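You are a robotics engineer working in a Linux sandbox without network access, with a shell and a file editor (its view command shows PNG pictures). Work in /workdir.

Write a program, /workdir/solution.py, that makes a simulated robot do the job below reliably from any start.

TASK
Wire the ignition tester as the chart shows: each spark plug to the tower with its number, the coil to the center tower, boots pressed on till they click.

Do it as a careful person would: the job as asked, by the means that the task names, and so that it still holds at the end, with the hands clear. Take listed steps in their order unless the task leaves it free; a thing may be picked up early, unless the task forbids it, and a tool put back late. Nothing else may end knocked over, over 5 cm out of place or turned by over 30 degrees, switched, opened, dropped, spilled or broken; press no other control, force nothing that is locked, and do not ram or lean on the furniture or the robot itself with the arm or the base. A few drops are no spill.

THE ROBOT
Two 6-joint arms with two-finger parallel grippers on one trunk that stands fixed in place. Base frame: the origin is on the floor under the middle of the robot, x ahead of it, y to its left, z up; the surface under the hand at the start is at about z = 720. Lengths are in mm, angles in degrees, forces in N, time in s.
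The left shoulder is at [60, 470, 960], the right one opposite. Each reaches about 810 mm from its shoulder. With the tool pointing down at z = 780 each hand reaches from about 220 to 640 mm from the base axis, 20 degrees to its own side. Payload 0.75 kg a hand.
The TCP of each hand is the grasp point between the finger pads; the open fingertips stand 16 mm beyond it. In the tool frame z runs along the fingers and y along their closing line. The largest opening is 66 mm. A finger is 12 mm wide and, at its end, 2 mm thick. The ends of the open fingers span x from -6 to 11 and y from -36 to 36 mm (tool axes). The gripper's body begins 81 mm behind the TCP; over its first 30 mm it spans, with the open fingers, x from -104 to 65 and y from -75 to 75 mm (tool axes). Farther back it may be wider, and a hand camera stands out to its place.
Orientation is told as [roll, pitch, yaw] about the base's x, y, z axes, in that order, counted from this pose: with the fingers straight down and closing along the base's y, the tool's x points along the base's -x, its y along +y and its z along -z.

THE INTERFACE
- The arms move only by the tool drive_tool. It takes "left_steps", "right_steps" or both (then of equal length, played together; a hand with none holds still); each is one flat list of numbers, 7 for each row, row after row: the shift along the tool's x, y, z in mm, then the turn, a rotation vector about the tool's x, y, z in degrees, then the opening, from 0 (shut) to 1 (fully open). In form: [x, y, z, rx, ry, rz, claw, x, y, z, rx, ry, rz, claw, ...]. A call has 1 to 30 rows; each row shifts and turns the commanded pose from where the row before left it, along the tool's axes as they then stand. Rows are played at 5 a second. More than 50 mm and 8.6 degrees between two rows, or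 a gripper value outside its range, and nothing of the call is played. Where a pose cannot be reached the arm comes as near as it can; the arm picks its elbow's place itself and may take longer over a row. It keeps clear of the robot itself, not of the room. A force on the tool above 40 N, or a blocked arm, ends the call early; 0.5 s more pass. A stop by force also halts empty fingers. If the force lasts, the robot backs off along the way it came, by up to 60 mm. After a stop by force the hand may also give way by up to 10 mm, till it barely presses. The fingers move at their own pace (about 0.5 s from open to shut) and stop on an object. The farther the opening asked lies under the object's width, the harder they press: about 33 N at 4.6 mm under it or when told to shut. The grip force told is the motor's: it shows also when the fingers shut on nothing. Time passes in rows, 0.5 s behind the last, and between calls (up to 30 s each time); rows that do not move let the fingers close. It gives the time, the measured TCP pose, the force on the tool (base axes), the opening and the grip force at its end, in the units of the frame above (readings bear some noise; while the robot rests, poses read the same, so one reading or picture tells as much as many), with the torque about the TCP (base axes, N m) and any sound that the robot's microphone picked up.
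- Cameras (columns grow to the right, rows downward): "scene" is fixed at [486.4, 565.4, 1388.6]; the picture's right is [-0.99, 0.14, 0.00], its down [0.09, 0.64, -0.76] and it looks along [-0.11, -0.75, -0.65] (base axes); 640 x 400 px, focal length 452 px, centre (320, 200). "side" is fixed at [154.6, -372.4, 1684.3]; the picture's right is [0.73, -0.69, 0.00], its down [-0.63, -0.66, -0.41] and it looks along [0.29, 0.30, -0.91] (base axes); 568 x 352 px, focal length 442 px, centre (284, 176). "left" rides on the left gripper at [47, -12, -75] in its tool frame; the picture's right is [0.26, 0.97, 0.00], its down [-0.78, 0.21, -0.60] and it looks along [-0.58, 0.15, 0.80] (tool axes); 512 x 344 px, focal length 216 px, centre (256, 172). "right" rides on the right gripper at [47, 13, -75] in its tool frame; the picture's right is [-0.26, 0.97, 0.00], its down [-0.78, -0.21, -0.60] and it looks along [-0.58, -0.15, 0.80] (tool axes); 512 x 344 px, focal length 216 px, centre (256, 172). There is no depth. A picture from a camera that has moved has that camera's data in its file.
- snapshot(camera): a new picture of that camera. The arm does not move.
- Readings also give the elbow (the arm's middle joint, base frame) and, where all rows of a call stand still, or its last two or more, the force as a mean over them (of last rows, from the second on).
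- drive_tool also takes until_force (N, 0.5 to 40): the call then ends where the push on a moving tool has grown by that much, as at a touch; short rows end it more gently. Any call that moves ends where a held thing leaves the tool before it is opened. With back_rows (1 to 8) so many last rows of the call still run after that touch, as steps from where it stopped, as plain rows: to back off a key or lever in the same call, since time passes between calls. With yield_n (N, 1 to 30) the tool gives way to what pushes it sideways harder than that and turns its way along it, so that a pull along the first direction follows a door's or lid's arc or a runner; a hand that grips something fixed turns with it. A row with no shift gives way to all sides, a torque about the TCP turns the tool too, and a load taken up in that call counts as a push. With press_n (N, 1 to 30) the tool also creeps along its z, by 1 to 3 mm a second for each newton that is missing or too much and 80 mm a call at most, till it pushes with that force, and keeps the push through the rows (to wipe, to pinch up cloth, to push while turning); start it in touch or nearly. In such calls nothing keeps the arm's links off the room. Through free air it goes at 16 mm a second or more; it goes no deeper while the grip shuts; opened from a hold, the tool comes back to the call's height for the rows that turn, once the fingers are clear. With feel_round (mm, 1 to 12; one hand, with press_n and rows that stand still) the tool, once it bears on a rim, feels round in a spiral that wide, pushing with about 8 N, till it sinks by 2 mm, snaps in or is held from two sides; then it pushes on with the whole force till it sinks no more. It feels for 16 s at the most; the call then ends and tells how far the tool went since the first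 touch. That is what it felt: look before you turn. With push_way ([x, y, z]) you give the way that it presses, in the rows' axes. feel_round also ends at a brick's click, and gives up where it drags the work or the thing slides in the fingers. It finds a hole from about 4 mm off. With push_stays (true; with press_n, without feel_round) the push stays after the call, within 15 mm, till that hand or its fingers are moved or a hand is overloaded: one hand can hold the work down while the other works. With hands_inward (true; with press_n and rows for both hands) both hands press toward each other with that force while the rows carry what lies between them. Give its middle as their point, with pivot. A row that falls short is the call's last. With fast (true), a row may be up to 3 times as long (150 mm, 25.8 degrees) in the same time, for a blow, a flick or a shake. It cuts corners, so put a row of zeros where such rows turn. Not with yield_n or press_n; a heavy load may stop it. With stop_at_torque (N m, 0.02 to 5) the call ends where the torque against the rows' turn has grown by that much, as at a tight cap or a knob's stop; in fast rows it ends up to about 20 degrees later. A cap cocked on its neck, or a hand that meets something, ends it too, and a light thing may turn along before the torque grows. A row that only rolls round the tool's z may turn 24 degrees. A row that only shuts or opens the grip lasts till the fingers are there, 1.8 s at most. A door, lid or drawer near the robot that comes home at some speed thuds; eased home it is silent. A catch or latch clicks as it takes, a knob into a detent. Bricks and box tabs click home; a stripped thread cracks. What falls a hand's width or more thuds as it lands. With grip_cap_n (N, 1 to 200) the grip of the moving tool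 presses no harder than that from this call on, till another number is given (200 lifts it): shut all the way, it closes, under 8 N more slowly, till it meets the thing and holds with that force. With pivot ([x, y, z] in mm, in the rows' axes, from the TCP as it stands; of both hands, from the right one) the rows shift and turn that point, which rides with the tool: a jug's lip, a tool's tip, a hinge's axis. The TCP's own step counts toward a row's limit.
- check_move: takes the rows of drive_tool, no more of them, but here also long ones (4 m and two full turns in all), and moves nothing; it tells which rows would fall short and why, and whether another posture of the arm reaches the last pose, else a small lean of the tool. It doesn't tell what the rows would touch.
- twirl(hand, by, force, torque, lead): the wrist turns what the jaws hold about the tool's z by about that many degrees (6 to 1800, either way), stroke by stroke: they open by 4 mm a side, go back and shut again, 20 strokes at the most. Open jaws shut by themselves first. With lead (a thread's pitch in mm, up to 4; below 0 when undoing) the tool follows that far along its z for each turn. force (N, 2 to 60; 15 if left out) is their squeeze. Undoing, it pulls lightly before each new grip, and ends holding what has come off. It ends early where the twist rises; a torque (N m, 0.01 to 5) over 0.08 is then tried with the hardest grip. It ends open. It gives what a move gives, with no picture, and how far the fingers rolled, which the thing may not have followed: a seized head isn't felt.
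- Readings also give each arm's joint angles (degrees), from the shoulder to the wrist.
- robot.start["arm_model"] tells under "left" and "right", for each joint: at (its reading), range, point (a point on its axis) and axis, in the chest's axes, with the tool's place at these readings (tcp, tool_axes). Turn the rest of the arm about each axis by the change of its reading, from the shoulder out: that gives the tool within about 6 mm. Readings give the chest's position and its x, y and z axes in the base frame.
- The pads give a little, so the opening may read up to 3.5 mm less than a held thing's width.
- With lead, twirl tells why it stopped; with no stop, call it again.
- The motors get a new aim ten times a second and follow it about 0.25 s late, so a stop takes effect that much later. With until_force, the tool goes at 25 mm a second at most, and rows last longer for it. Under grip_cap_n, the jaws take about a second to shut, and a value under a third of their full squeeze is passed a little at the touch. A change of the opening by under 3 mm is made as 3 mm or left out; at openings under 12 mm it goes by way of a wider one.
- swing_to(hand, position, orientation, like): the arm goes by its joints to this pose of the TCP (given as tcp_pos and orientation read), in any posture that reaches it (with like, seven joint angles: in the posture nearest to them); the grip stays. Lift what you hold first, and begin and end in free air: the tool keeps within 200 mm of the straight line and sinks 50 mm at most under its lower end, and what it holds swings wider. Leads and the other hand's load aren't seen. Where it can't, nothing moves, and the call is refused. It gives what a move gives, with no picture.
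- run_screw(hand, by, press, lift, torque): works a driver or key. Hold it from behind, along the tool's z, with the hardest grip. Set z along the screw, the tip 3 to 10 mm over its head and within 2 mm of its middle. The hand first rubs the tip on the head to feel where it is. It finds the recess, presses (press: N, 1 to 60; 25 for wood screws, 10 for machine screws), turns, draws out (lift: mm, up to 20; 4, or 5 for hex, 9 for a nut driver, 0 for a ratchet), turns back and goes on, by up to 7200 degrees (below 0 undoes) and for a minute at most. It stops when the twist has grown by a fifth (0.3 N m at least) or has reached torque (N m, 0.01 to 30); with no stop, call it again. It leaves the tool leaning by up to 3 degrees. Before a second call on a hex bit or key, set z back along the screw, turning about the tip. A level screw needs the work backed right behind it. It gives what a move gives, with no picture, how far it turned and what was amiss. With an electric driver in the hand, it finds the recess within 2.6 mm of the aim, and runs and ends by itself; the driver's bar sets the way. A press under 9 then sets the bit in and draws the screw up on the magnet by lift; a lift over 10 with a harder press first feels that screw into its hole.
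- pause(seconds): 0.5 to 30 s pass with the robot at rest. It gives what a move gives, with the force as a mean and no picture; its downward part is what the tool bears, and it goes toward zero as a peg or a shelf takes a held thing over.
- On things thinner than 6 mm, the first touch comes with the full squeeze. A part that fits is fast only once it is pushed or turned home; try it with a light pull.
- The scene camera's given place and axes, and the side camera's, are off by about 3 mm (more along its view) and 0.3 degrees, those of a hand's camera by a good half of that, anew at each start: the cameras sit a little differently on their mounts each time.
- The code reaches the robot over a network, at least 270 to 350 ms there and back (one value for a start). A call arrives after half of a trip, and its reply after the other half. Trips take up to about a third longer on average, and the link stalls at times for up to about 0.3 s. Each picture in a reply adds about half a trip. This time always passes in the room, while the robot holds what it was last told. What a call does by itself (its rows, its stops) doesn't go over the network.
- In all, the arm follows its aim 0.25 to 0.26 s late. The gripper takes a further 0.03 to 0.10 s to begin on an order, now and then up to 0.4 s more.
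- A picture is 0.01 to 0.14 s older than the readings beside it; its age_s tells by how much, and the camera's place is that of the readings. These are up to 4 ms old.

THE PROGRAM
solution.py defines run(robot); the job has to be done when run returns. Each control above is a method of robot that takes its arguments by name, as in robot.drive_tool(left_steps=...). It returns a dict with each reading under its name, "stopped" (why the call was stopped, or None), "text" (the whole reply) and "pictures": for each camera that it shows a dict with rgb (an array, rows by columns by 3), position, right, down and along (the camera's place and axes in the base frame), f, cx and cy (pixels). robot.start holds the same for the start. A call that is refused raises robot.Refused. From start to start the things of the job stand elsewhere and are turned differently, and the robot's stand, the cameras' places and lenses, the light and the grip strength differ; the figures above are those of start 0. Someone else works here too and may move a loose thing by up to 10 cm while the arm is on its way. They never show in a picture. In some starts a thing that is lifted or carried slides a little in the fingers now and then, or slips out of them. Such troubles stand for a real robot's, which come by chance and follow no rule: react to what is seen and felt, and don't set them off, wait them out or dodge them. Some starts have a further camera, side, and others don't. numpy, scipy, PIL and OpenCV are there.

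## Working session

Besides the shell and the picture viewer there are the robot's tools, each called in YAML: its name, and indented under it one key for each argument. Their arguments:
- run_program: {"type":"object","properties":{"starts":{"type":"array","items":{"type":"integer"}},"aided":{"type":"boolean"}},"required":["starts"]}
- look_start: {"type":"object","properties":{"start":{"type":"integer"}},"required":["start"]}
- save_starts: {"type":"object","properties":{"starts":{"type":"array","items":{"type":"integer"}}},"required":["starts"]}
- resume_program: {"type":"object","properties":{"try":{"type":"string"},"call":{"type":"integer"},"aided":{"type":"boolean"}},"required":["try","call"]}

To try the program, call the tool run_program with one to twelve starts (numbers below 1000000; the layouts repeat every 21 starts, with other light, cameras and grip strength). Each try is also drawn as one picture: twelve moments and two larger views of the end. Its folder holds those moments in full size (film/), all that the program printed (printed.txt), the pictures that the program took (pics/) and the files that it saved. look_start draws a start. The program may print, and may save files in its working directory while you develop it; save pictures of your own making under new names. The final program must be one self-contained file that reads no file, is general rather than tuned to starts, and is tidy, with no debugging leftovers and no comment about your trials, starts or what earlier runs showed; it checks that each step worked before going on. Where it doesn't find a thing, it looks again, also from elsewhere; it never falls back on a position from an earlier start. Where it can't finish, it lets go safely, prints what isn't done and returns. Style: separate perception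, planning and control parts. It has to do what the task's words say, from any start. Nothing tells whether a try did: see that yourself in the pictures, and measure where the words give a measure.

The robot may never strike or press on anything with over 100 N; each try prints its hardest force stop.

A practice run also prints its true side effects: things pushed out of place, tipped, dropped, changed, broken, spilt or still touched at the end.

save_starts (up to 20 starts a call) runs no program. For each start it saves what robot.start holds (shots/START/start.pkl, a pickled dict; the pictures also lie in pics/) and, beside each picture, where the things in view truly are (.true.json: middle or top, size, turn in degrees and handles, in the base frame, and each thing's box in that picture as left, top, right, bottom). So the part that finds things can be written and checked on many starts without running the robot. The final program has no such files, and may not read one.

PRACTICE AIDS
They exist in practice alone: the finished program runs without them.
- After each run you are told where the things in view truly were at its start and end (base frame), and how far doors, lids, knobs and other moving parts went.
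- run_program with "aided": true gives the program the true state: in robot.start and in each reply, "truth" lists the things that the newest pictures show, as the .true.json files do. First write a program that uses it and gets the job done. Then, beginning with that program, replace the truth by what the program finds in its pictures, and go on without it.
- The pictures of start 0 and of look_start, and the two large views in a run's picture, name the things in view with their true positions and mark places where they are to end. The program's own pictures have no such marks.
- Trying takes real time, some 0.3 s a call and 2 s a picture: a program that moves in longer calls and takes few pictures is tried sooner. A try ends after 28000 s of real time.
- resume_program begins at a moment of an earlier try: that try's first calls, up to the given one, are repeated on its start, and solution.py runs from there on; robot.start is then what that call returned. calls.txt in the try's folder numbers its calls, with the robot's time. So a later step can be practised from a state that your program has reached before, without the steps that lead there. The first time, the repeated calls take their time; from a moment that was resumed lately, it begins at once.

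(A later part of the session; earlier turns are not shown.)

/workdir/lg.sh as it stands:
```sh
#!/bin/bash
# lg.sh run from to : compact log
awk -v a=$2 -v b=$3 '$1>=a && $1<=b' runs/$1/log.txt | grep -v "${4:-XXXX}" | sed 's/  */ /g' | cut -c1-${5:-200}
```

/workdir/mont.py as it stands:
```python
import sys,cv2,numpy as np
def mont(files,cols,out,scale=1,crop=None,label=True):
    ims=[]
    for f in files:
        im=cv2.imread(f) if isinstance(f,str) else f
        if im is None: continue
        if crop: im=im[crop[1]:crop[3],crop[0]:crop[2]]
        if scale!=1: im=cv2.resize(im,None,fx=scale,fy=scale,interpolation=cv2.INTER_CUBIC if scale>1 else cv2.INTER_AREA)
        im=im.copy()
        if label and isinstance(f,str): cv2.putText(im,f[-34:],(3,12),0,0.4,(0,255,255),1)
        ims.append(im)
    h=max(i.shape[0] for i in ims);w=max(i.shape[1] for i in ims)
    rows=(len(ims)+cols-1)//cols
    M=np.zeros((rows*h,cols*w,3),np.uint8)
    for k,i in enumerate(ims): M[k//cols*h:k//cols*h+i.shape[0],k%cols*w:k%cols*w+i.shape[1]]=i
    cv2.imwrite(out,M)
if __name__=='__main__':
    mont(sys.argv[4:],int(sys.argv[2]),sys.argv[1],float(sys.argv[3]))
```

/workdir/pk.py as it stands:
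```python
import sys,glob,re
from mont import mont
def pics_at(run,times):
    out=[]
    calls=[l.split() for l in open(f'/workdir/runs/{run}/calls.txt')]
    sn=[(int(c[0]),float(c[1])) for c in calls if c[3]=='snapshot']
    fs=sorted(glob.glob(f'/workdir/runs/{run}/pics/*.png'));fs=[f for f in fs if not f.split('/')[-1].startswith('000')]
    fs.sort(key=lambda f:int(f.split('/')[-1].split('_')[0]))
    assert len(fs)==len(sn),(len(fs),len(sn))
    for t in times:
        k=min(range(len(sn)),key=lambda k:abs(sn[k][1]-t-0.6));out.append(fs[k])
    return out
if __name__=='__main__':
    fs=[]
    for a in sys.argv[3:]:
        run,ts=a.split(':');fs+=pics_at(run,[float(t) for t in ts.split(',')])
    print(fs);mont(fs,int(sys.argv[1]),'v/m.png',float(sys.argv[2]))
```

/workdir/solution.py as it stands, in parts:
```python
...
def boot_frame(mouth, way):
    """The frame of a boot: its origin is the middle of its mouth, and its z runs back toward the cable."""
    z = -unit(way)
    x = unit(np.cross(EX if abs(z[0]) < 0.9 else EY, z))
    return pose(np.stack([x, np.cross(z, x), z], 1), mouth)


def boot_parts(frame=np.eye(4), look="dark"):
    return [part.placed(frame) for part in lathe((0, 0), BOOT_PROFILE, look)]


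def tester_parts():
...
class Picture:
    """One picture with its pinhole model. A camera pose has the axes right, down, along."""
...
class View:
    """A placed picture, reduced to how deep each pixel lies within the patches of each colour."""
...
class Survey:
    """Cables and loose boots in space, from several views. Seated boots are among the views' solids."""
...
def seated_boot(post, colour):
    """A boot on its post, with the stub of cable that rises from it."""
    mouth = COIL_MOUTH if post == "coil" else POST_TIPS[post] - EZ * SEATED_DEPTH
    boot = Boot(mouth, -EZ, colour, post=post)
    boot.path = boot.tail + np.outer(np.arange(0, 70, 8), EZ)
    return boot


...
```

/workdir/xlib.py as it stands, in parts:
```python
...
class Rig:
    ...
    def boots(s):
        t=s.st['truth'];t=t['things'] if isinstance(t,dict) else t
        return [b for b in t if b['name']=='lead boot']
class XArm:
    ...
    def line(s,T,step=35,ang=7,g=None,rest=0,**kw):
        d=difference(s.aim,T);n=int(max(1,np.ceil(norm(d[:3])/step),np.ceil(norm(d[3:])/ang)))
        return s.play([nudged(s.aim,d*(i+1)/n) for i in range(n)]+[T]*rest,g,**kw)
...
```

View /workdir/runs/015_start13/film.png

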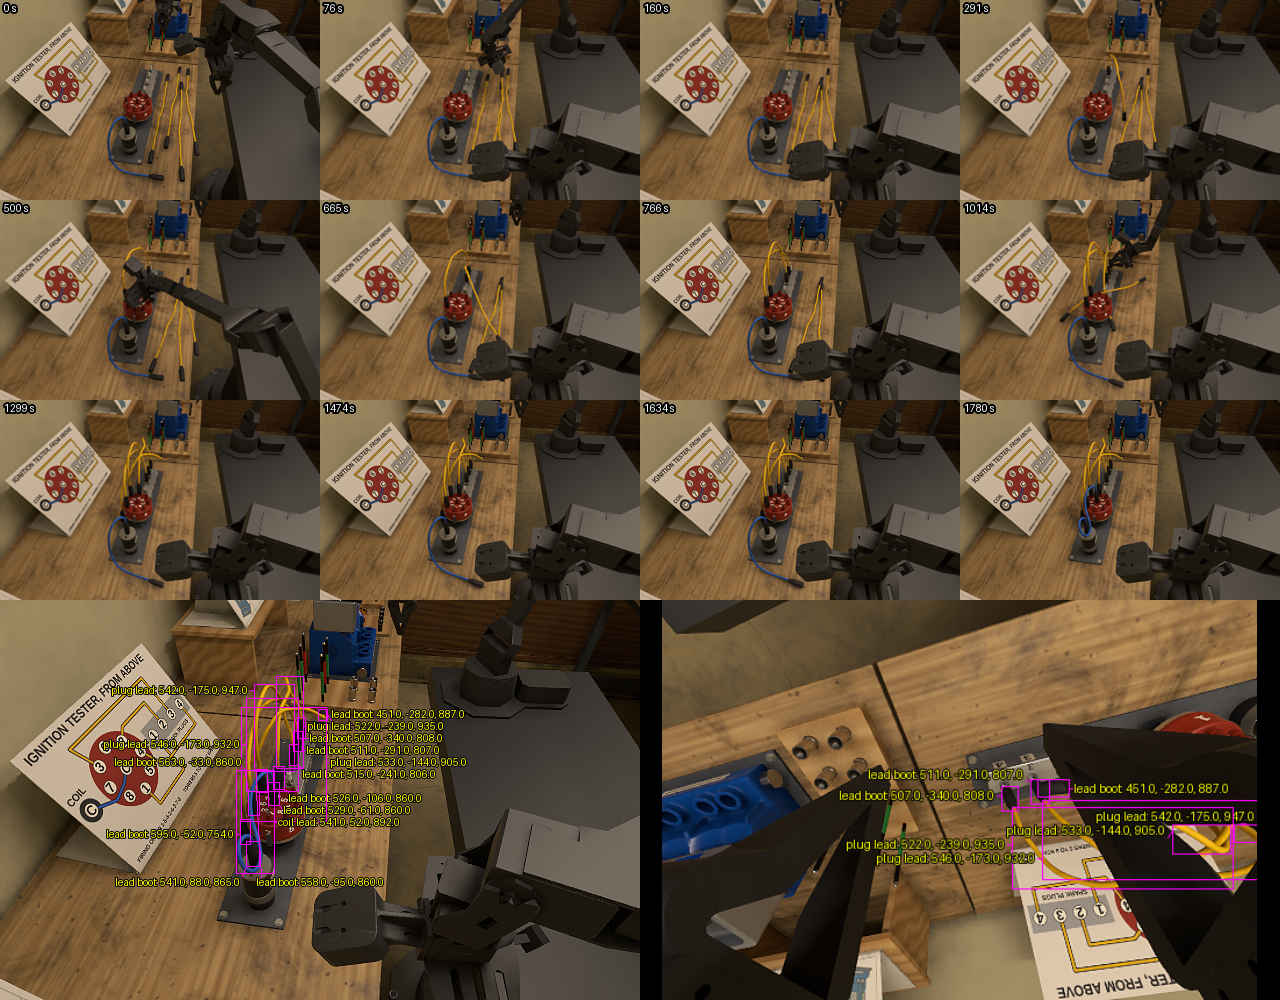

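```bash
cd /workdir && python pk.py 3 1 015_start13:566,777,791,796,841,897 && ./lg.sh 015_start13 555 567 "path";  ./lg.sh 015_start13 760 785 "path\|look"; ./lg.sh 015_start13 922 1050 "path\|look\| al \| pr "
```

```text
['/workdir/runs/015_start13/pics/316_right.png', '/workdir/runs/015_start13/pics/436_right.png', '/workdir/runs/015_start13/pics/443_right.png', '/workdir/runs/015_start13/pics/448_right.png', '/workdir/runs/015_start13/pics/481_right.png', '/workdir/runs/015_start13/pics/524_right.png']
555 boot 0 coil b [ 0. 150. 145.] [ -0. -0. -10.] 1.0 mate 3 10.85 0.86
555 boot 1 plug 3 y [ 0. -230. 86.] [ -0. -0. -10.] 1.0 mate 2 11.78 0.95
555 boot 2 tower 3 y [ 31. 31. 139.] [ -0. -0. -10.] 1.0 mate 1 11.78 0.95
555 boot 3 b [-111. 245. 9.] [-10. 0.1 0. ] 0.99 mate 0 10.85 0.86
555 boot 4 y [-245. 103. -0.] [-2.3 9.5 -1.9] 0.98 mate 7 11.24 0.98
555 boot 5 y [-155. -237. 20.] [-0. -9.2 -3.9] 0.96 mate 8 0.46 0.98
555 boot 6 y [-199. 219. 9.] [-1.6 9.9 -0. ] 0.96 mate - 0.0 0.98
555 boot 7 y [-182. -341. 9.] [ 0.2 -10. -0. ] 0.95 mate 4 11.24 0.98
555 boot 8 y [-97. 202. 9.] [2. 9.8 0. ] 0.84 mate 5 0.46 0.98
555 option right [-155. -237. 20.] 0.26 1.18 2.31 66 -24 0 32.0 19.85
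555 option right [-182. -341. 9.] 0.24 1.28 5.43 60 0 0 32.0 -28.15
555 plan plug 2 right [-155. -237. 20.] 3.75 [-155.1 -231.3 22.8]
566 look right False 0.42 11 1.1
566 closer 0.37 [-5.4 -2.1 2.6] 8.38
566 SETBACK plug 2 the boot is not where it was
766 boot 0 coil b [ 0. 150. 145.] [ -0. -0. -10.] 1.0 mate 5 12.46 0.87
766 boot 1 plug 3 y [ 0. -230. 86.] [ -0. -0. -10.] 1.0 mate 2 3.26 0.95
766 boot 2 tower 3 y [ 31. 31. 139.] [ -0. -0. -10.] 1.0 mate 1 3.26 0.95
766 boot 3 plug 2 y [ 0. -180. 86.] [ -0. -0. -10.] 1.0 mate 4 3.26 0.93
766 boot 4 tower 2 y [ 31. -31. 139.] [ -0. -0. -10.] 1.0 mate 3 3.26 0.93
766 boot 5 b [-111. 245. 9.] [-10. 0.1 0. ] 0.98 mate 0 12.46 0.87
766 boot 6 y [-155. -238. 23.] [ 0. -9.5 -3. ] 0.97 mate 8 1.58 0.96
766 boot 7 y [-199. 220. 9.] [-1.6 9.9 -0. ] 0.95 mate 9 1.58 0.98
766 boot 8 y [-97. 204. 13.] [ 2.4 9.7 -0.5] 0.85 mate 6 1.58 0.96
766 boot 9 y [-156. -217. 9.] [-1.8 -9.8 -0. ] 0.63 mate 7 1.58 0.98
766 option right [-155. -238. 23.] 10.23 1.33 2.28 60 -12 0 32.0 3.23
766 option right [-156. -217. 9.] 12.57 1.04 7.65 66 -10 0 32.0 21.23
766 plan plug 4 right [-155. -238. 23.] 13.83 [-155. -232.2 24.7]
777 closer 0.6 [-4.8 -1.5 0.6] 8.45
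780 down [ -3.4 4.3 -17.5 0.1 -0.2 0.3] [-5.1 -4.1 3.9]
781 down [-1.8 1.8 -7.2 0.1 0.1 0.5] [2. 1.6 3.5]
782 down [ 1. -0.1 0.3 -0. -0.2 0.2] [ 1.7 -0.1 4.1]
782 down [ 1. -0.1 0.3 -0. -0.2 0.2] [ 1.7 -0.1 4.1]
784 width 15.4
922 SETBACK plug 4 the boot did not click
963 boot 0 coil b [ 0. 150. 145.] [ -0. -0. -10.] 1.0 mate 5 11.51 0.88
963 boot 1 plug 3 y [ 0. -230. 86.] [ -0. -0. -10.] 1.0 mate 2 2.89 0.95
963 boot 2 tower 3 y [ 31. 31. 139.] [ -0. -0. -10.] 1.0 mate 1 2.89 0.95
963 boot 3 plug 2 y [ 0. -180. 86.] [ -0. -0. -10.] 1.0 mate 4 2.89 0.93
963 boot 4 tower 2 y [ 31. -31. 139.] [ -0. -0. -10.] 1.0 mate 3 2.89 0.93
963 boot 5 b [-114. 264. 9.] [-9.8 1.9 0. ] 0.98 mate 0 11.51 0.88
963 boot 6 y [-161. -228. 9.] [ 1.1 -9.9 -0. ] 0.97 mate 7 11.27 0.97
963 boot 7 y [-199. 219. 9.] [-1.3 9.9 -0. ] 0.96 mate 6 11.27 0.97
963 boot 8 y [ 21. -66. 15.] [9.8 1.6 1.5] 0.57 mate - 0.0 0.73
963 option right [-161. -228. 9.] 0.21 1.33 5.8 60 0 0 32.0 3.16
963 plan plug 4 right [-161. -228. 9.] 7.34 [-161.2 -221.9 9. ]
973 closer 0.96 [-1.3 0.3 1.6] 2.04
975 down [ -0.3 1.2 -18.2 0.1 0. 0.3] [-5.2 -5.6 4.5]
976 down [-1.1 0.3 -7.9 0.1 0.1 0.3] [-3.7 -4.3 3.2]
978 down [-1. -0.5 -0.4 -0.3 0.3 0.1] [0.3 1.1 4.4]
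979 down [-0.6 -0.4 -0.2 -0.1 0.2 0.1] [-3.7 -4.8 6.7]
980 width 16.4
991 seating 3.15 1.2 [ 28.3 18.6 131.6 42.1 -34.4 -28.2]
991 hold [24.4 0.5 22.4] 58.95 0.95
994 hold [24.4 0.5 22.4] 58.64 0.97
1014 ! ['heard: snap']
1024 ! ["right hand out of reach, approached as far as the arm can: row 6 (row 6: the arm can't take that pose from this posture; short by 13.0 mm and 3.0 degrees)"]
1049 boot 0 coil b [ 0. 150. 145.] [ -0. -0. -10.] 1.0 mate 6 12.02 0.85
1049 boot 1 plug 3 y [ 0. -230. 86.] [ -0. -0. -10.] 1.0 mate 2 2.54 0.96
1049 boot 2 tower 3 y [ 31. 31. 139.] [ -0. -0. -10.] 1.0 mate 1 2.54 0.96
1049 boot 3 plug 2 y [ 0. -180. 86.] [ -0. -0. -10.] 1.0 mate 4 2.54 0.94
1049 boot 4 tower 2 y [ 31. -31. 139.] [ -0. -0. -10.] 1.0 mate 3 2.54 0.94
1049 boot 5 plug 4 y [ 0. -280. 86.] [ -0. -0. -10.] 1.0 mate 9 1.94 0.86
1049 boot 6 b [-115. 264. 9.] [-9.8 2. 0. ] 0.98 mate 0 12.02 0.85
1049 boot 7 y [-157. -268. 12.] [-5.6 -8.1 -1.7] 0.93 mate 8 10.61 0.84
1049 boot 8 y [139. 29. 22.] [ 7. 4. -6.] 0.91 mate 7 10.61 0.84
1049 boot 9 y [-61. 32. 14.] [-3.8 9. -2.4] 0.89 mate 5 1.94 0.86
1049 boot 10 y [-28. 27. 17.] [ 5.8 8.1 -1.1] 0.83 mate - 0.0 0.84
1049 boot 11 y [ -15. -145. 126.] [-3.6 -8.3 4.3] 0.72 mate - 0.0 -0.12
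1049 boot 12 y [ 1. -94. 61.] [ 8.5 1. -5.2] 0.57 mate - 0.0 0.08
1049 SETBACK tower 4 the boot for it is not found
```

View /workdir/v/m.png

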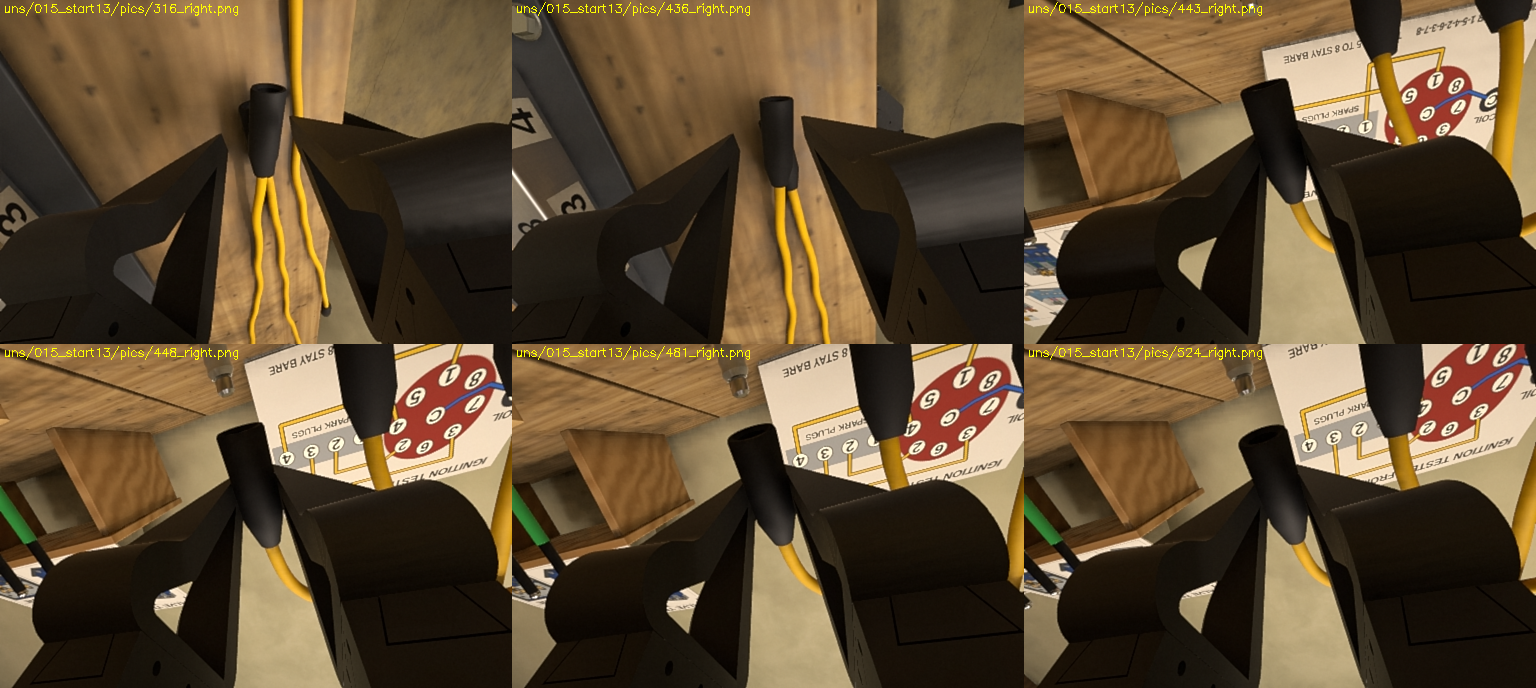

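```bash
cd /workdir && cat > sv.py <<'EOF'
# sv.py run k[,k..] views : draw survey boots on its views
import sys,pickle,glob,cv2,numpy as np
from solution import *
from mont import mont
def load(run,k): return pickle.load(open(f'/workdir/runs/{run}/survey{k:02d}.pkl','rb'))
def proj(v,P):
    L=(np.asarray(P)-v['camera'][:3,3])@v['camera'][:3,:3];return L[...,:2]/np.maximum(L[...,2:],1e-3)*v['f']+v['c']
def draw(v,boots,s=1.0,crop=None,lines=True):
    im=np.ascontiguousarray(v['rgb'][...,::-1]);im=cv2.resize(im,None,fx=s,fy=s,interpolation=cv2.INTER_CUBIC)
    for k,b in enumerate(boots):
        p=np.clip((proj(v,[b.tail,b.mouth])+.5)*s,-3000,3000).astype(int)
        cv2.line(im,tuple(p[0]),tuple(p[1]),(255,0,255),1);cv2.putText(im,str(k),tuple(p[1]+[3,0]),0,.45,(255,255,255),1)
        if lines and len(b.path) and b.mate not in boots[:k]:
            for q in np.clip((proj(v,b.path)+.5)*s,-3000,3000).astype(int): cv2.circle(im,tuple(q),1,(0,0,255) if b.mate else (255,255,0),-1)
    if crop: im=im[int(crop[1]*s):int(crop[3]*s),int(crop[0]*s):int(crop[2]*s)]
    return im
def scene(S): return [v for v in S['views'] if v['rgb'].shape[1]==640][0]
if __name__=='__main__':
    ims=[]
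    for a in sys.argv[2:]:
        run,ks,vs=a.split(':')
        for k in map(int,ks.split(',')):
            S=load(run,k)
            for j in vs.split(','):
                if j=='s': ims.append(draw(scene(S),S['boots'],1.28,(90,90,490,360)))
                elif j=='S': ims.append(draw(scene(S),S['boots'],0.8))
                else: ims.append(draw(S['views'][int(j)],S['boots']))
    mont(ims,int(sys.argv[1]),'v/m.png')
EOF
grep " boot 0 " runs/015_start13/log.txt | awk '{printf "%d:%s ", NR,$1}'; ./lg.sh 015_start13 922 935 ; python sv.py 3 015_start13:12,13,14,15,16,18:s
```

```text
1:32 2:104 3:173 4:261 5:305 6:351 7:395 8:474 9:555 10:598 11:687 12:766 13:963 14:1049 15:1102 16:1157 17:1231 18:1316 19:1368 20:1420 21:1473 22:1527 23:1580 24:1634 25:1687 26:1719 922 SETBACK plug 4 the boot did not click
922 path 3 1 0.0 True
935 path 2 0 0.0 True
```

View /workdir/v/m.png

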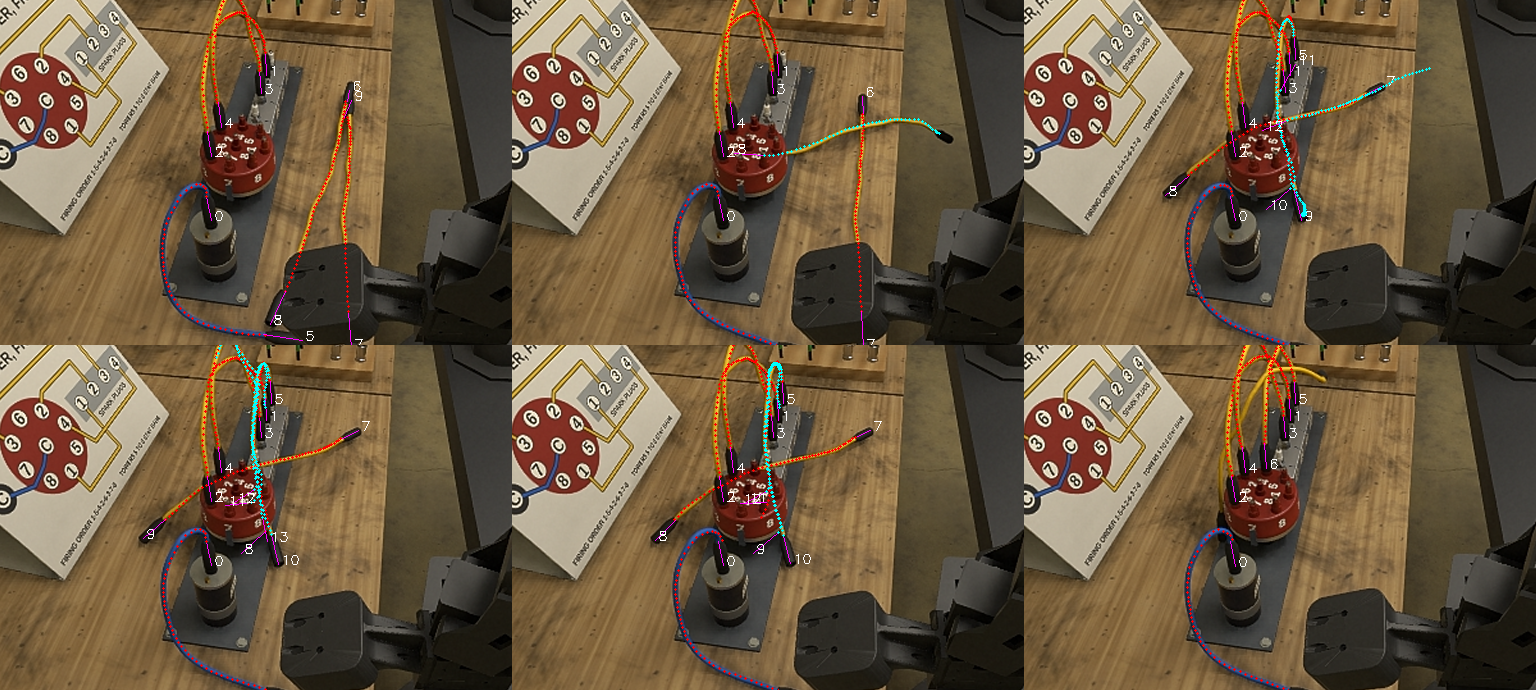

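```bash
cd /workdir && ./lg.sh 015_start8 684 703 "boot [0-9]\|down"; ./lg.sh 015_start8 735 880 "boot [0-9]\|down\|look\|path 2 0 0.0\| pr \| al "; for s in 0 1 2 8 13 15; do grep "center at" runs/015_start$s/log.txt; done; ./lg.sh 014_start3 700 780 "boot [0-9]\|down\|look\|path 2 0 0.0\| pr \| al "; ./lg.sh 015_start0 832 852 "boot [0-9]\|down"; ./lg.sh 015_start0 1025 1096 "boot [0-9]\|down\| pr \| al "
```

```text
684 option left [-113. 245. 9.] 2.7 7.95 0.5 66 -5 -14 32.0 -67.49
684 plan center tower left [-113. 245. 9.] 11.14 [-107.5 244.7 9. ]
690 path 4 20 0.0 True
694 look left False 0.0 0 0.0
694 closer 0.96 [-1. 0.8 0.1] 0.11
700 width 16.2
702 SETBACK center tower the way to center tower is blocked
702 path 3 1 0.0 True
735 option left [-158. 184. 9.] 29.58 6.59 0.89 60 -10 -14 32.0 -67.49
735 plan center tower left [-158. 184. 9.] 16.99 [-161.6 -20.5 9. ] [ 11.8 208.7 72.1]
759 path 3 9 0.1 True
774 width 5.1
775 path 4 101 1.3 True
817 option left [-133. 56. 9.] 12.87 6.7 0.65 60 5 -14 32.0 -67.49
817 plan center tower left [-133. 56. 9.] 20.22 [-128.5 60.6 9. ]
826 path 3 1 0.0 True
830 closer 0.94 [-0.3 1.1 0.5] 0.43
837 width 16.5
839 path 3 44 0.7 True
846 seating -67.51 6.36 [ 36.3 32. 91.5 -91.3 -21.2 73.6]
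846 hold [25.4 -0.5 26. ] 57.87 0.75
849 hold [24.7 -0.2 28. ] 55.24 0.78
869 ! ['heard: snap']
875 path 4 110 1.5 True
0 center at 8 [4.5, 5.3, 6.7, None, 6.7, 6.9, 7.0, 7.9]
0 center at 8 [5.4, 5.9, None, None, 9.7, 7.0, 5.5, 7.5]
0 center at 8 [4.6, 5.3, 6.7, None, 12.1, 9.7, 7.5, None]
0 center at 8 [9.1, 8.0, 7.7, None, 4.3, 5.1, 6.1, 7.4]
0 center at 8 [5.2, 5.7, None, None, 6.7, 5.8, 5.8, 7.4]
0 center at 8 [4.8, 5.4, 6.8, None, None, None, None, None]
720 option left [-114. 246. 9.] 3.91 7.2 1.1 60 -5 -14 32.0 -65.59
720 plan center tower left [-114. 246. 9.] 12.21 [-107.8 246. 9. ]
726 path 3 5 0.1 True
729 closer 0.97 [-1.8 2. 0.8] 0.55
735 width 16.2
737 path 3 110 2.1 True
743 seating -65.59 6.27 [ 41.9 40.3 76.9 69.9 23.8 -88.3]
743 hold [24.7 0.5 25.6] 58.34 0.75
747 hold [24.6 0.4 25.6] 58.05 0.83
766 ! ['heard: snap']
774 path 3 7 0.1 True
832 option left [-113. 245. 9.] 2.69 8.42 0.22 66 -5 -14 32.0 -65.68
832 plan center tower left [-113. 245. 9.] 11.33 [-107.2 245.3 9. ]
838 path 4 22 0.2 True
843 look left False 0.0 0 0.0
843 closer 0.96 [-2.3 0.7 0.3] 0.87
849 width 16.2
851 SETBACK center tower the way to center tower is blocked
851 path 4 6 0.0 True
1025 option left [-156. 206. 13.] 3.69 8.35 0.25 66 -5 0 32.0 -65.72
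1025 plan center tower left [-156. 206. 13.] 12.28 [-151.7 210.5 14.6]
1033 path 4 16 0.4 True
1037 look left False 0.0 0 0.0
1037 closer 0.95 [-1.2 0.8 0.2] 0.76
1043 width 17.2
1045 path 3 72 1.0 True
1052 seating -65.72 7.6 [ 43.5 43.5 70.7 -89.5 -24.3 80. ]
1052 look left True 0.48 53 2.4
1052 hold [26.4 0.3 17.3] 70.45 0.88
1056 look left True 0.54 180 4.83
1056 hold [25.9 0.3 18.7] 68.37 0.74
1080 ! ['heard: snap']
1087 ! ['stopped in row 4 (left hand): the force on the tool passed its limit at 40 N (the readings are from after the stop); the commanded pose is now the measured one']
1087 path 4 2 0.0 True
1089 ! ["left hand out of reach, approached as far as the arm can: row 8 (row 8: the arm can't take that pose from this posture; short by 22.0 mm and 7.0 degrees)"]
1093 path 2 0 0.0 True
```

```bash
cd /workdir
./lg.sh 015_start0 529 582 "path\|look\|option"; ./lg.sh 015_start2 1093 1093;  ./lg.sh 015_start15 604 604; for s in 0 2 15; do grep " boot 0 " runs/015_start$s/log.txt | awk '{printf "%d:%s ", NR,$1}'; echo; done
```

```text
529 boot 0 coil b [ 0. 150. 145.] [ -0. -0. -10.] 1.0 mate 7 11.77 0.83
529 boot 1 plug 3 y [ 0. -230. 86.] [ -0. -0. -10.] 1.0 mate 2 2.27 0.92
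529 boot 2 tower 3 y [ 31. 31. 139.] [ -0. -0. -10.] 1.0 mate 1 2.27 0.92
529 boot 3 plug 2 y [ 0. -180. 86.] [ -0. -0. -10.] 1.0 mate 4 2.27 0.92
529 boot 4 tower 2 y [ 31. -31. 139.] [ -0. -0. -10.] 1.0 mate 3 2.27 0.92
529 boot 5 plug 4 y [ 0. -280. 86.] [ -0. -0. -10.] 1.0 mate 9 2.83 0.95
529 boot 6 y [ -63. -276. 9.] [ 0.3 -10. -0. ] 0.99 mate 8 2.99 0.9
529 boot 7 b [-114. 245. 9.] [-10. 0. 0.] 0.98 mate 0 11.77 0.83
529 boot 8 y [-68. 173. 9.] [ 0.2 10. -0. ] 0.98 mate 6 2.99 0.9
529 boot 9 y [-72. -26. 26.] [-2.3 2. -9.5] 0.92 mate 5 2.83 0.95
529 boot 10 y [ -68. -270. 26.] [-1.1 -9.6 2.6] 0.68 mate - 0.0 0.92
529 boot 11 y [-31. -50. 48.] [ 7.9 -2.4 -5.6] 0.65 mate - 0.0 0.72
529 SETBACK tower 4 the boot for it is not found
582 boot 0 coil b [ 0. 150. 145.] [ -0. -0. -10.] 1.0 mate 6 11.06 0.84
582 boot 1 plug 3 y [ 0. -230. 86.] [ -0. -0. -10.] 1.0 mate 2 1.71 0.94
582 boot 2 tower 3 y [ 31. 31. 139.] [ -0. -0. -10.] 1.0 mate 1 1.71 0.94
582 boot 3 plug 2 y [ 0. -180. 86.] [ -0. -0. -10.] 1.0 mate 4 1.71 0.89
582 boot 4 tower 2 y [ 31. -31. 139.] [ -0. -0. -10.] 1.0 mate 3 1.71 0.89
582 boot 5 plug 4 y [ 0. -280. 86.] [ -0. -0. -10.] 1.0 mate 7 3.9 0.95
582 boot 6 b [-114. 245. 9.] [-10. 0. 0.] 0.97 mate 0 11.06 0.84
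582 boot 7 y [-73. -27. 26.] [-2.6 2.6 -9.3] 0.97 mate 5 3.9 0.95
582 boot 8 y [-69. 172. 9.] [-0.1 10. -0. ] 0.97 mate 9 10.71 0.89
582 boot 9 y [ -64. -280. 9.] [ 0.5 -10. 0. ] 0.91 mate 8 10.71 0.89
582 boot 10 y [-29. -45. 44.] [ 8.7 -1.7 -4.5] 0.61 mate - 0.0 0.76
582 plan tower 4 right [-73. -27. 26.] 4.15 [-71.2 -29. 31.7]
1093 boot 0 coil b [ 0. 150. 145.] [ -0. -0. -10.] 1.0 mate 5 11.73 0.81
1093 boot 1 plug 3 y [ 0. -230. 86.] [ -0. -0. -10.] 1.0 mate 9 3.58 0.91
1093 boot 2 plug 2 y [ 0. -180. 86.] [ -0. -0. -10.] 1.0 mate 3 3.58 0.92
1093 boot 3 tower 2 y [ 31. -31. 139.] [ -0. -0. -10.] 1.0 mate 2 3.58 0.92
1093 boot 4 plug 4 y [ 0. -280. 86.] [ -0. -0. -10.] 1.0 mate 6 3.31 0.97
1093 boot 5 b [-116. 250. 9.] [-10. 1. -0.] 0.96 mate 0 11.73 0.81
1093 boot 6 y [-74. 9. 26.] [-0.7 4.7 -8.8] 0.92 mate 4 3.31 0.97
1093 boot 7 y [-170. 155. 9.] [ 0.7 10. -0. ] 0.9 mate 8 10.05 0.97
1093 boot 8 y [-147. -293. 9.] [ 1.1 -9.9 0. ] 0.86 mate 7 10.05 0.97
1093 boot 9 y [ 32. 30. 149.] [ 0.4 0.7 -10. ] 0.79 mate 1 3.58 0.91
1093 boot 10 y [-51. 0. 25.] [ 5.6 2.4 -7.9] 0.69 mate - 0.0 0.97
1093 boot 11 y [-42. -33. 42.] [ 6.4 -3.8 -6.7] 0.66 mate - 0.0 0.91
1093 SETBACK tower 4 the boot for it is not found
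1093 path 2 0 0.0 True
604 boot 0 coil b [ 0. 150. 145.] [ -0. -0. -10.] 1.0 mate 9 9.04 0.73
604 boot 1 plug 3 y [ 0. -230. 86.] [ -0. -0. -10.] 1.0 mate 2 3.48 0.95
604 boot 2 tower 3 y [ 31. 31. 139.] [ -0. -0. -10.] 1.0 mate 1 3.48 0.95
604 boot 3 plug 2 y [ 0. -180. 86.] [ -0. -0. -10.] 1.0 mate 4 3.48 0.94
604 boot 4 tower 2 y [ 31. -31. 139.] [ -0. -0. -10.] 1.0 mate 3 3.48 0.94
604 boot 5 plug 4 y [ 0. -280. 86.] [ -0. -0. -10.] 1.0 mate 6 11.97 0.96
604 boot 6 tower 4 y [ -0. -44. 139.] [ -0. -0. -10.] 1.0 mate 5 11.97 0.96
604 boot 7 plug 1 y [ 0. -130. 86.] [ -0. -0. -10.] 1.0 mate - 0.0 0.97
604 boot 8 y [-186. 73. 26.] [-3.1 3.4 -8.9] 0.9 mate 11 3.05 0.94
604 boot 9 b [-81. 318. 10.] [-8.9 4. 2.2] 0.78 mate 0 9.04 0.73
604 boot 10 y [ -15. -123. 113.] [-3.3 1.1 -9.4] 0.69 mate - 0.0 0.95
604 boot 11 y [ -26. -145. 136.] [-6.8 -4.8 5.5] 0.68 mate 8 3.05 0.94
604 SETBACK tower 1 the boot for it is not found
604 path 2 0 0.0 True
1:36 2:125 3:207 4:299 5:388 6:440 7:529 8:582 9:662 10:750 11:832 12:885 13:973 14:1025 
1:32 2:119 3:179 4:265 5:307 6:388 7:440 8:483 9:561 10:639 11:730 12:798 13:866 14:946 15:1008 16:1093 17:1146 18:1227 19:1311 20:1399 21:1462 22:1532 23:1603 24:1675 25:1748 26:1814 27:1890 
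1:29 2:119 3:205 4:288 5:366 6:450 7:524 8:604 9:652 10:734 11:786 12:851 13:908 14:999 15:1056 16:1118 17:1175 
```

```bash
cd /workdir && cat > rs.py <<'EOF'
# rs.py [run:k,k ...] : redo saved surveys with the present code
import sys,pickle,glob,time
from solution import *
import solution as S_
from sv import load,draw,scene,mont
np.set_printoptions(precision=1,suppress=True,linewidth=200)
def rebuild(S):
    seated=[b for b in S['boots'] if b.post]
    seated=[seated_boot(b.post,b.colour) for b in seated]
    marks=tester_parts()+[p for b in seated if b.post!='coil' for p in boot_parts(boot_frame(b.mouth,b.way))]
    V=[]
    for v in S['views']:
        c=v['camera'];p=Picture(dict(rgb=v['rgb'],f=v['f'],cx=v['c'][0]+.5,cy=v['c'][1]+.5,right=c[:3,0],down=c[:3,1],along=c[:3,2],position=c[:3,3]))
        w=View(p,marks);w.horizon=v['horizon'].astype(np.float32);V.append(w)
    return V,seated
def show(A):
    return ' | '.join('%d%s %s %s%.2f>%s m%.0f s%.2f'%(k,b.colour[0],b.post or b.middle.round().astype(int).tolist(),'',b.score,A.index(b.mate) if b.mate else '-',b.margin,b.support) for k,b in enumerate(A) if not(b.post and b.mate and b.mate.post))
if __name__=='__main__':
    jobs=[]
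    for a in sys.argv[1:]:
        run,_,ks=a.partition(':')
        jobs+=[(run,int(k)) for k in ks.split(',')] if ks else [(run,k+1) for k in range(len(glob.glob(f'runs/{run}/survey*.pkl')))]
    for run,k in jobs:
        S=load(run,k);V,seated=rebuild(S);t=time.time();sv=Survey(V,seated);A=seated+sv.boots
        want=10-len(seated);good=[b for b in sv.boots if b.mate];odd=[b for b in sv.boots if not b.mate]
        open_=[b for b in seated if b.post!='coil' and (b.mate is None or not b.mate.post)]
        print(run[4:],k,'%.1fs'%(time.time()-t),'paired %d/%d'%(len(good),want),'min score %.2f'%min([b.score for b in good] or [0]),'min margin %.0f'%min([b.margin for b in good] or [0]),
          'anchor',[(b.post,b.mate and b.mate.middle.round().tolist(),round(float(b.margin)),round(float(b.support),2)) for b in open_],'odd',[(b.middle.round().tolist(),round(float(b.score),2)) for b in odd],flush=True)
EOF
./lg.sh 015_start1 903 903; ./lg.sh 015_start0 885 885; ./lg.sh 015_start0 973 973; grep " boot 0 " runs/015_start1/log.txt | awk '{printf "%d:%s ", NR,$1}'; python sv.py 3 015_start1:12:s,1,4 015_start0:12:s,1,4 015_start0:13:s,1,4
```

```text
903 boot 0 coil b [ 0. 150. 145.] [ -0. -0. -10.] 1.0 mate 10 10.62 0.83
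903 boot 1 plug 3 y [ 0. -230. 86.] [ -0. -0. -10.] 1.0 mate 2 5.62 0.93
903 boot 2 tower 3 y [ 31. 31. 139.] [ -0. -0. -10.] 1.0 mate 1 5.62 0.93
903 boot 3 plug 2 y [ 0. -180. 86.] [ -0. -0. -10.] 1.0 mate 4 3.31 0.91
903 boot 4 tower 2 y [ 31. -31. 139.] [ -0. -0. -10.] 1.0 mate 3 3.31 0.91
903 boot 5 plug 4 y [ 0. -280. 86.] [ -0. -0. -10.] 1.0 mate 6 12.03 0.95
903 boot 6 tower 4 y [ -0. -44. 139.] [ -0. -0. -10.] 1.0 mate 5 12.03 0.95
903 boot 7 plug 1 y [ 0. -130. 86.] [ -0. -0. -10.] 1.0 mate 8 3.31 0.95
903 boot 8 tower 1 y [-44. 0. 139.] [ -0. -0. -10.] 1.0 mate 7 3.31 0.95
903 boot 9 b [-21. 171. 37.] [-5.2 -7.6 -3.9] 0.89 mate 12 15.86 0.49
903 boot 10 b [-163. 154. 9.] [-9.6 -2.7 0. ] 0.88 mate 0 10.62 0.83
903 boot 11 b [ 2. 182. 28.] [ 9.8 -0.8 1.6] 0.75 mate - 0.0 -0.4
903 boot 12 b [ 41. 170. 9.] [ 9.7 -2.6 0. ] 0.64 mate 9 15.86 0.49
903 boot 13 b [-22. 190. 62.] [0.7 1.1 9.9] 0.56 mate - 0.0 -0.32
903 option left [-163. 154. 9.] 27.75 8.34 1.2 66 5 -14 32.0 -67.81
903 plan center tower right [ 41. 170. 9.] 19.96 [-122.6 -245. 9. ] [ -5.4 149.3 162.8]
885 boot 0 coil b [ 0. 150. 145.] [ -0. -0. -10.] 1.0 mate 9 11.03 0.93
885 boot 1 plug 3 y [ 0. -230. 86.] [ -0. -0. -10.] 1.0 mate 2 2.4 0.93
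885 boot 2 tower 3 y [ 31. 31. 139.] [ -0. -0. -10.] 1.0 mate 1 2.4 0.93
885 boot 3 plug 2 y [ 0. -180. 86.] [ -0. -0. -10.] 1.0 mate 4 2.4 0.92
885 boot 4 tower 2 y [ 31. -31. 139.] [ -0. -0. -10.] 1.0 mate 3 2.4 0.92
885 boot 5 plug 4 y [ 0. -280. 86.] [ -0. -0. -10.] 1.0 mate 6 12.01 0.94
885 boot 6 tower 4 y [ -0. -44. 139.] [ -0. -0. -10.] 1.0 mate 5 12.01 0.94
885 boot 7 plug 1 y [ 0. -130. 86.] [ -0. -0. -10.] 1.0 mate - 11.58 0.94
885 boot 8 tower 1 y [-44. 0. 139.] [ -0. -0. -10.] 1.0 mate 14 10.63 0.93
885 boot 9 b [-158. 133. 9.] [-9.5 -3. -0. ] 0.97 mate 0 11.03 0.93
885 boot 10 b [-15. 176. 74.] [-1.3 -1.4 9.8] 0.87 mate - 0.0 -0.19
885 boot 11 b [ 24. 171. 32.] [ 4.6 -4.3 -7.8] 0.83 mate 13 7.04 0.49
885 boot 12 b [-28. 155. 52.] [-1.7 -5.9 7.9] 0.76 mate - 0.0 -0.27
885 boot 13 b [ 4. 182. 14.] [ 9.7 1.4 -2.2] 0.74 mate 11 7.04 0.49
885 boot 14 y [ -25. -144. 140.] [-6.6 -3.9 6.4] 0.67 mate 8 10.63 0.93
885 boot 15 b [-28. 142. 34.] [-0.4 -9.3 3.7] 0.61 mate - 0.0 0.42
885 boot 16 b [ 6. 191. 38.] [8.5 3.2 4.1] 0.6 mate - 0.0 -0.24
885 option left [-158. 133. 9.] 41.58 10.21 0.33 66 0 -14 32.0 -65.69
885 plan center tower left [ 24. 171. 32.] 29.54 [-170.1 -125.1 9. ] [ 12.7 201.5 94.5]
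973 boot 0 coil b [ 0. 150. 145.] [ -0. -0. -10.] 1.0 mate - 11.03 0.39
973 boot 1 plug 3 y [ 0. -230. 86.] [ -0. -0. -10.] 1.0 mate 2 2.64 0.88
973 boot 2 tower 3 y [ 31. 31. 139.] [ -0. -0. -10.] 1.0 mate 1 2.64 0.88
973 boot 3 plug 2 y [ 0. -180. 86.] [ -0. -0. -10.] 1.0 mate 4 2.64 0.87
973 boot 4 tower 2 y [ 31. -31. 139.] [ -0. -0. -10.] 1.0 mate 3 2.64 0.87
973 boot 5 plug 4 y [ 0. -280. 86.] [ -0. -0. -10.] 1.0 mate 6 10.27 0.88
973 boot 6 tower 4 y [ -0. -44. 139.] [ -0. -0. -10.] 1.0 mate 5 10.27 0.88
973 boot 7 plug 1 y [ 0. -130. 86.] [ -0. -0. -10.] 1.0 mate 8 10.42 0.82
973 boot 8 tower 1 y [-44. 0. 139.] [ -0. -0. -10.] 1.0 mate 7 10.42 0.82
973 SETBACK center tower the boot for it is not found
973 path 2 0 0.0 True
1:33 2:120 3:202 4:289 5:372 6:458 7:538 8:622 9:694 10:768 11:849 12:903 13:986 14:1060 
```

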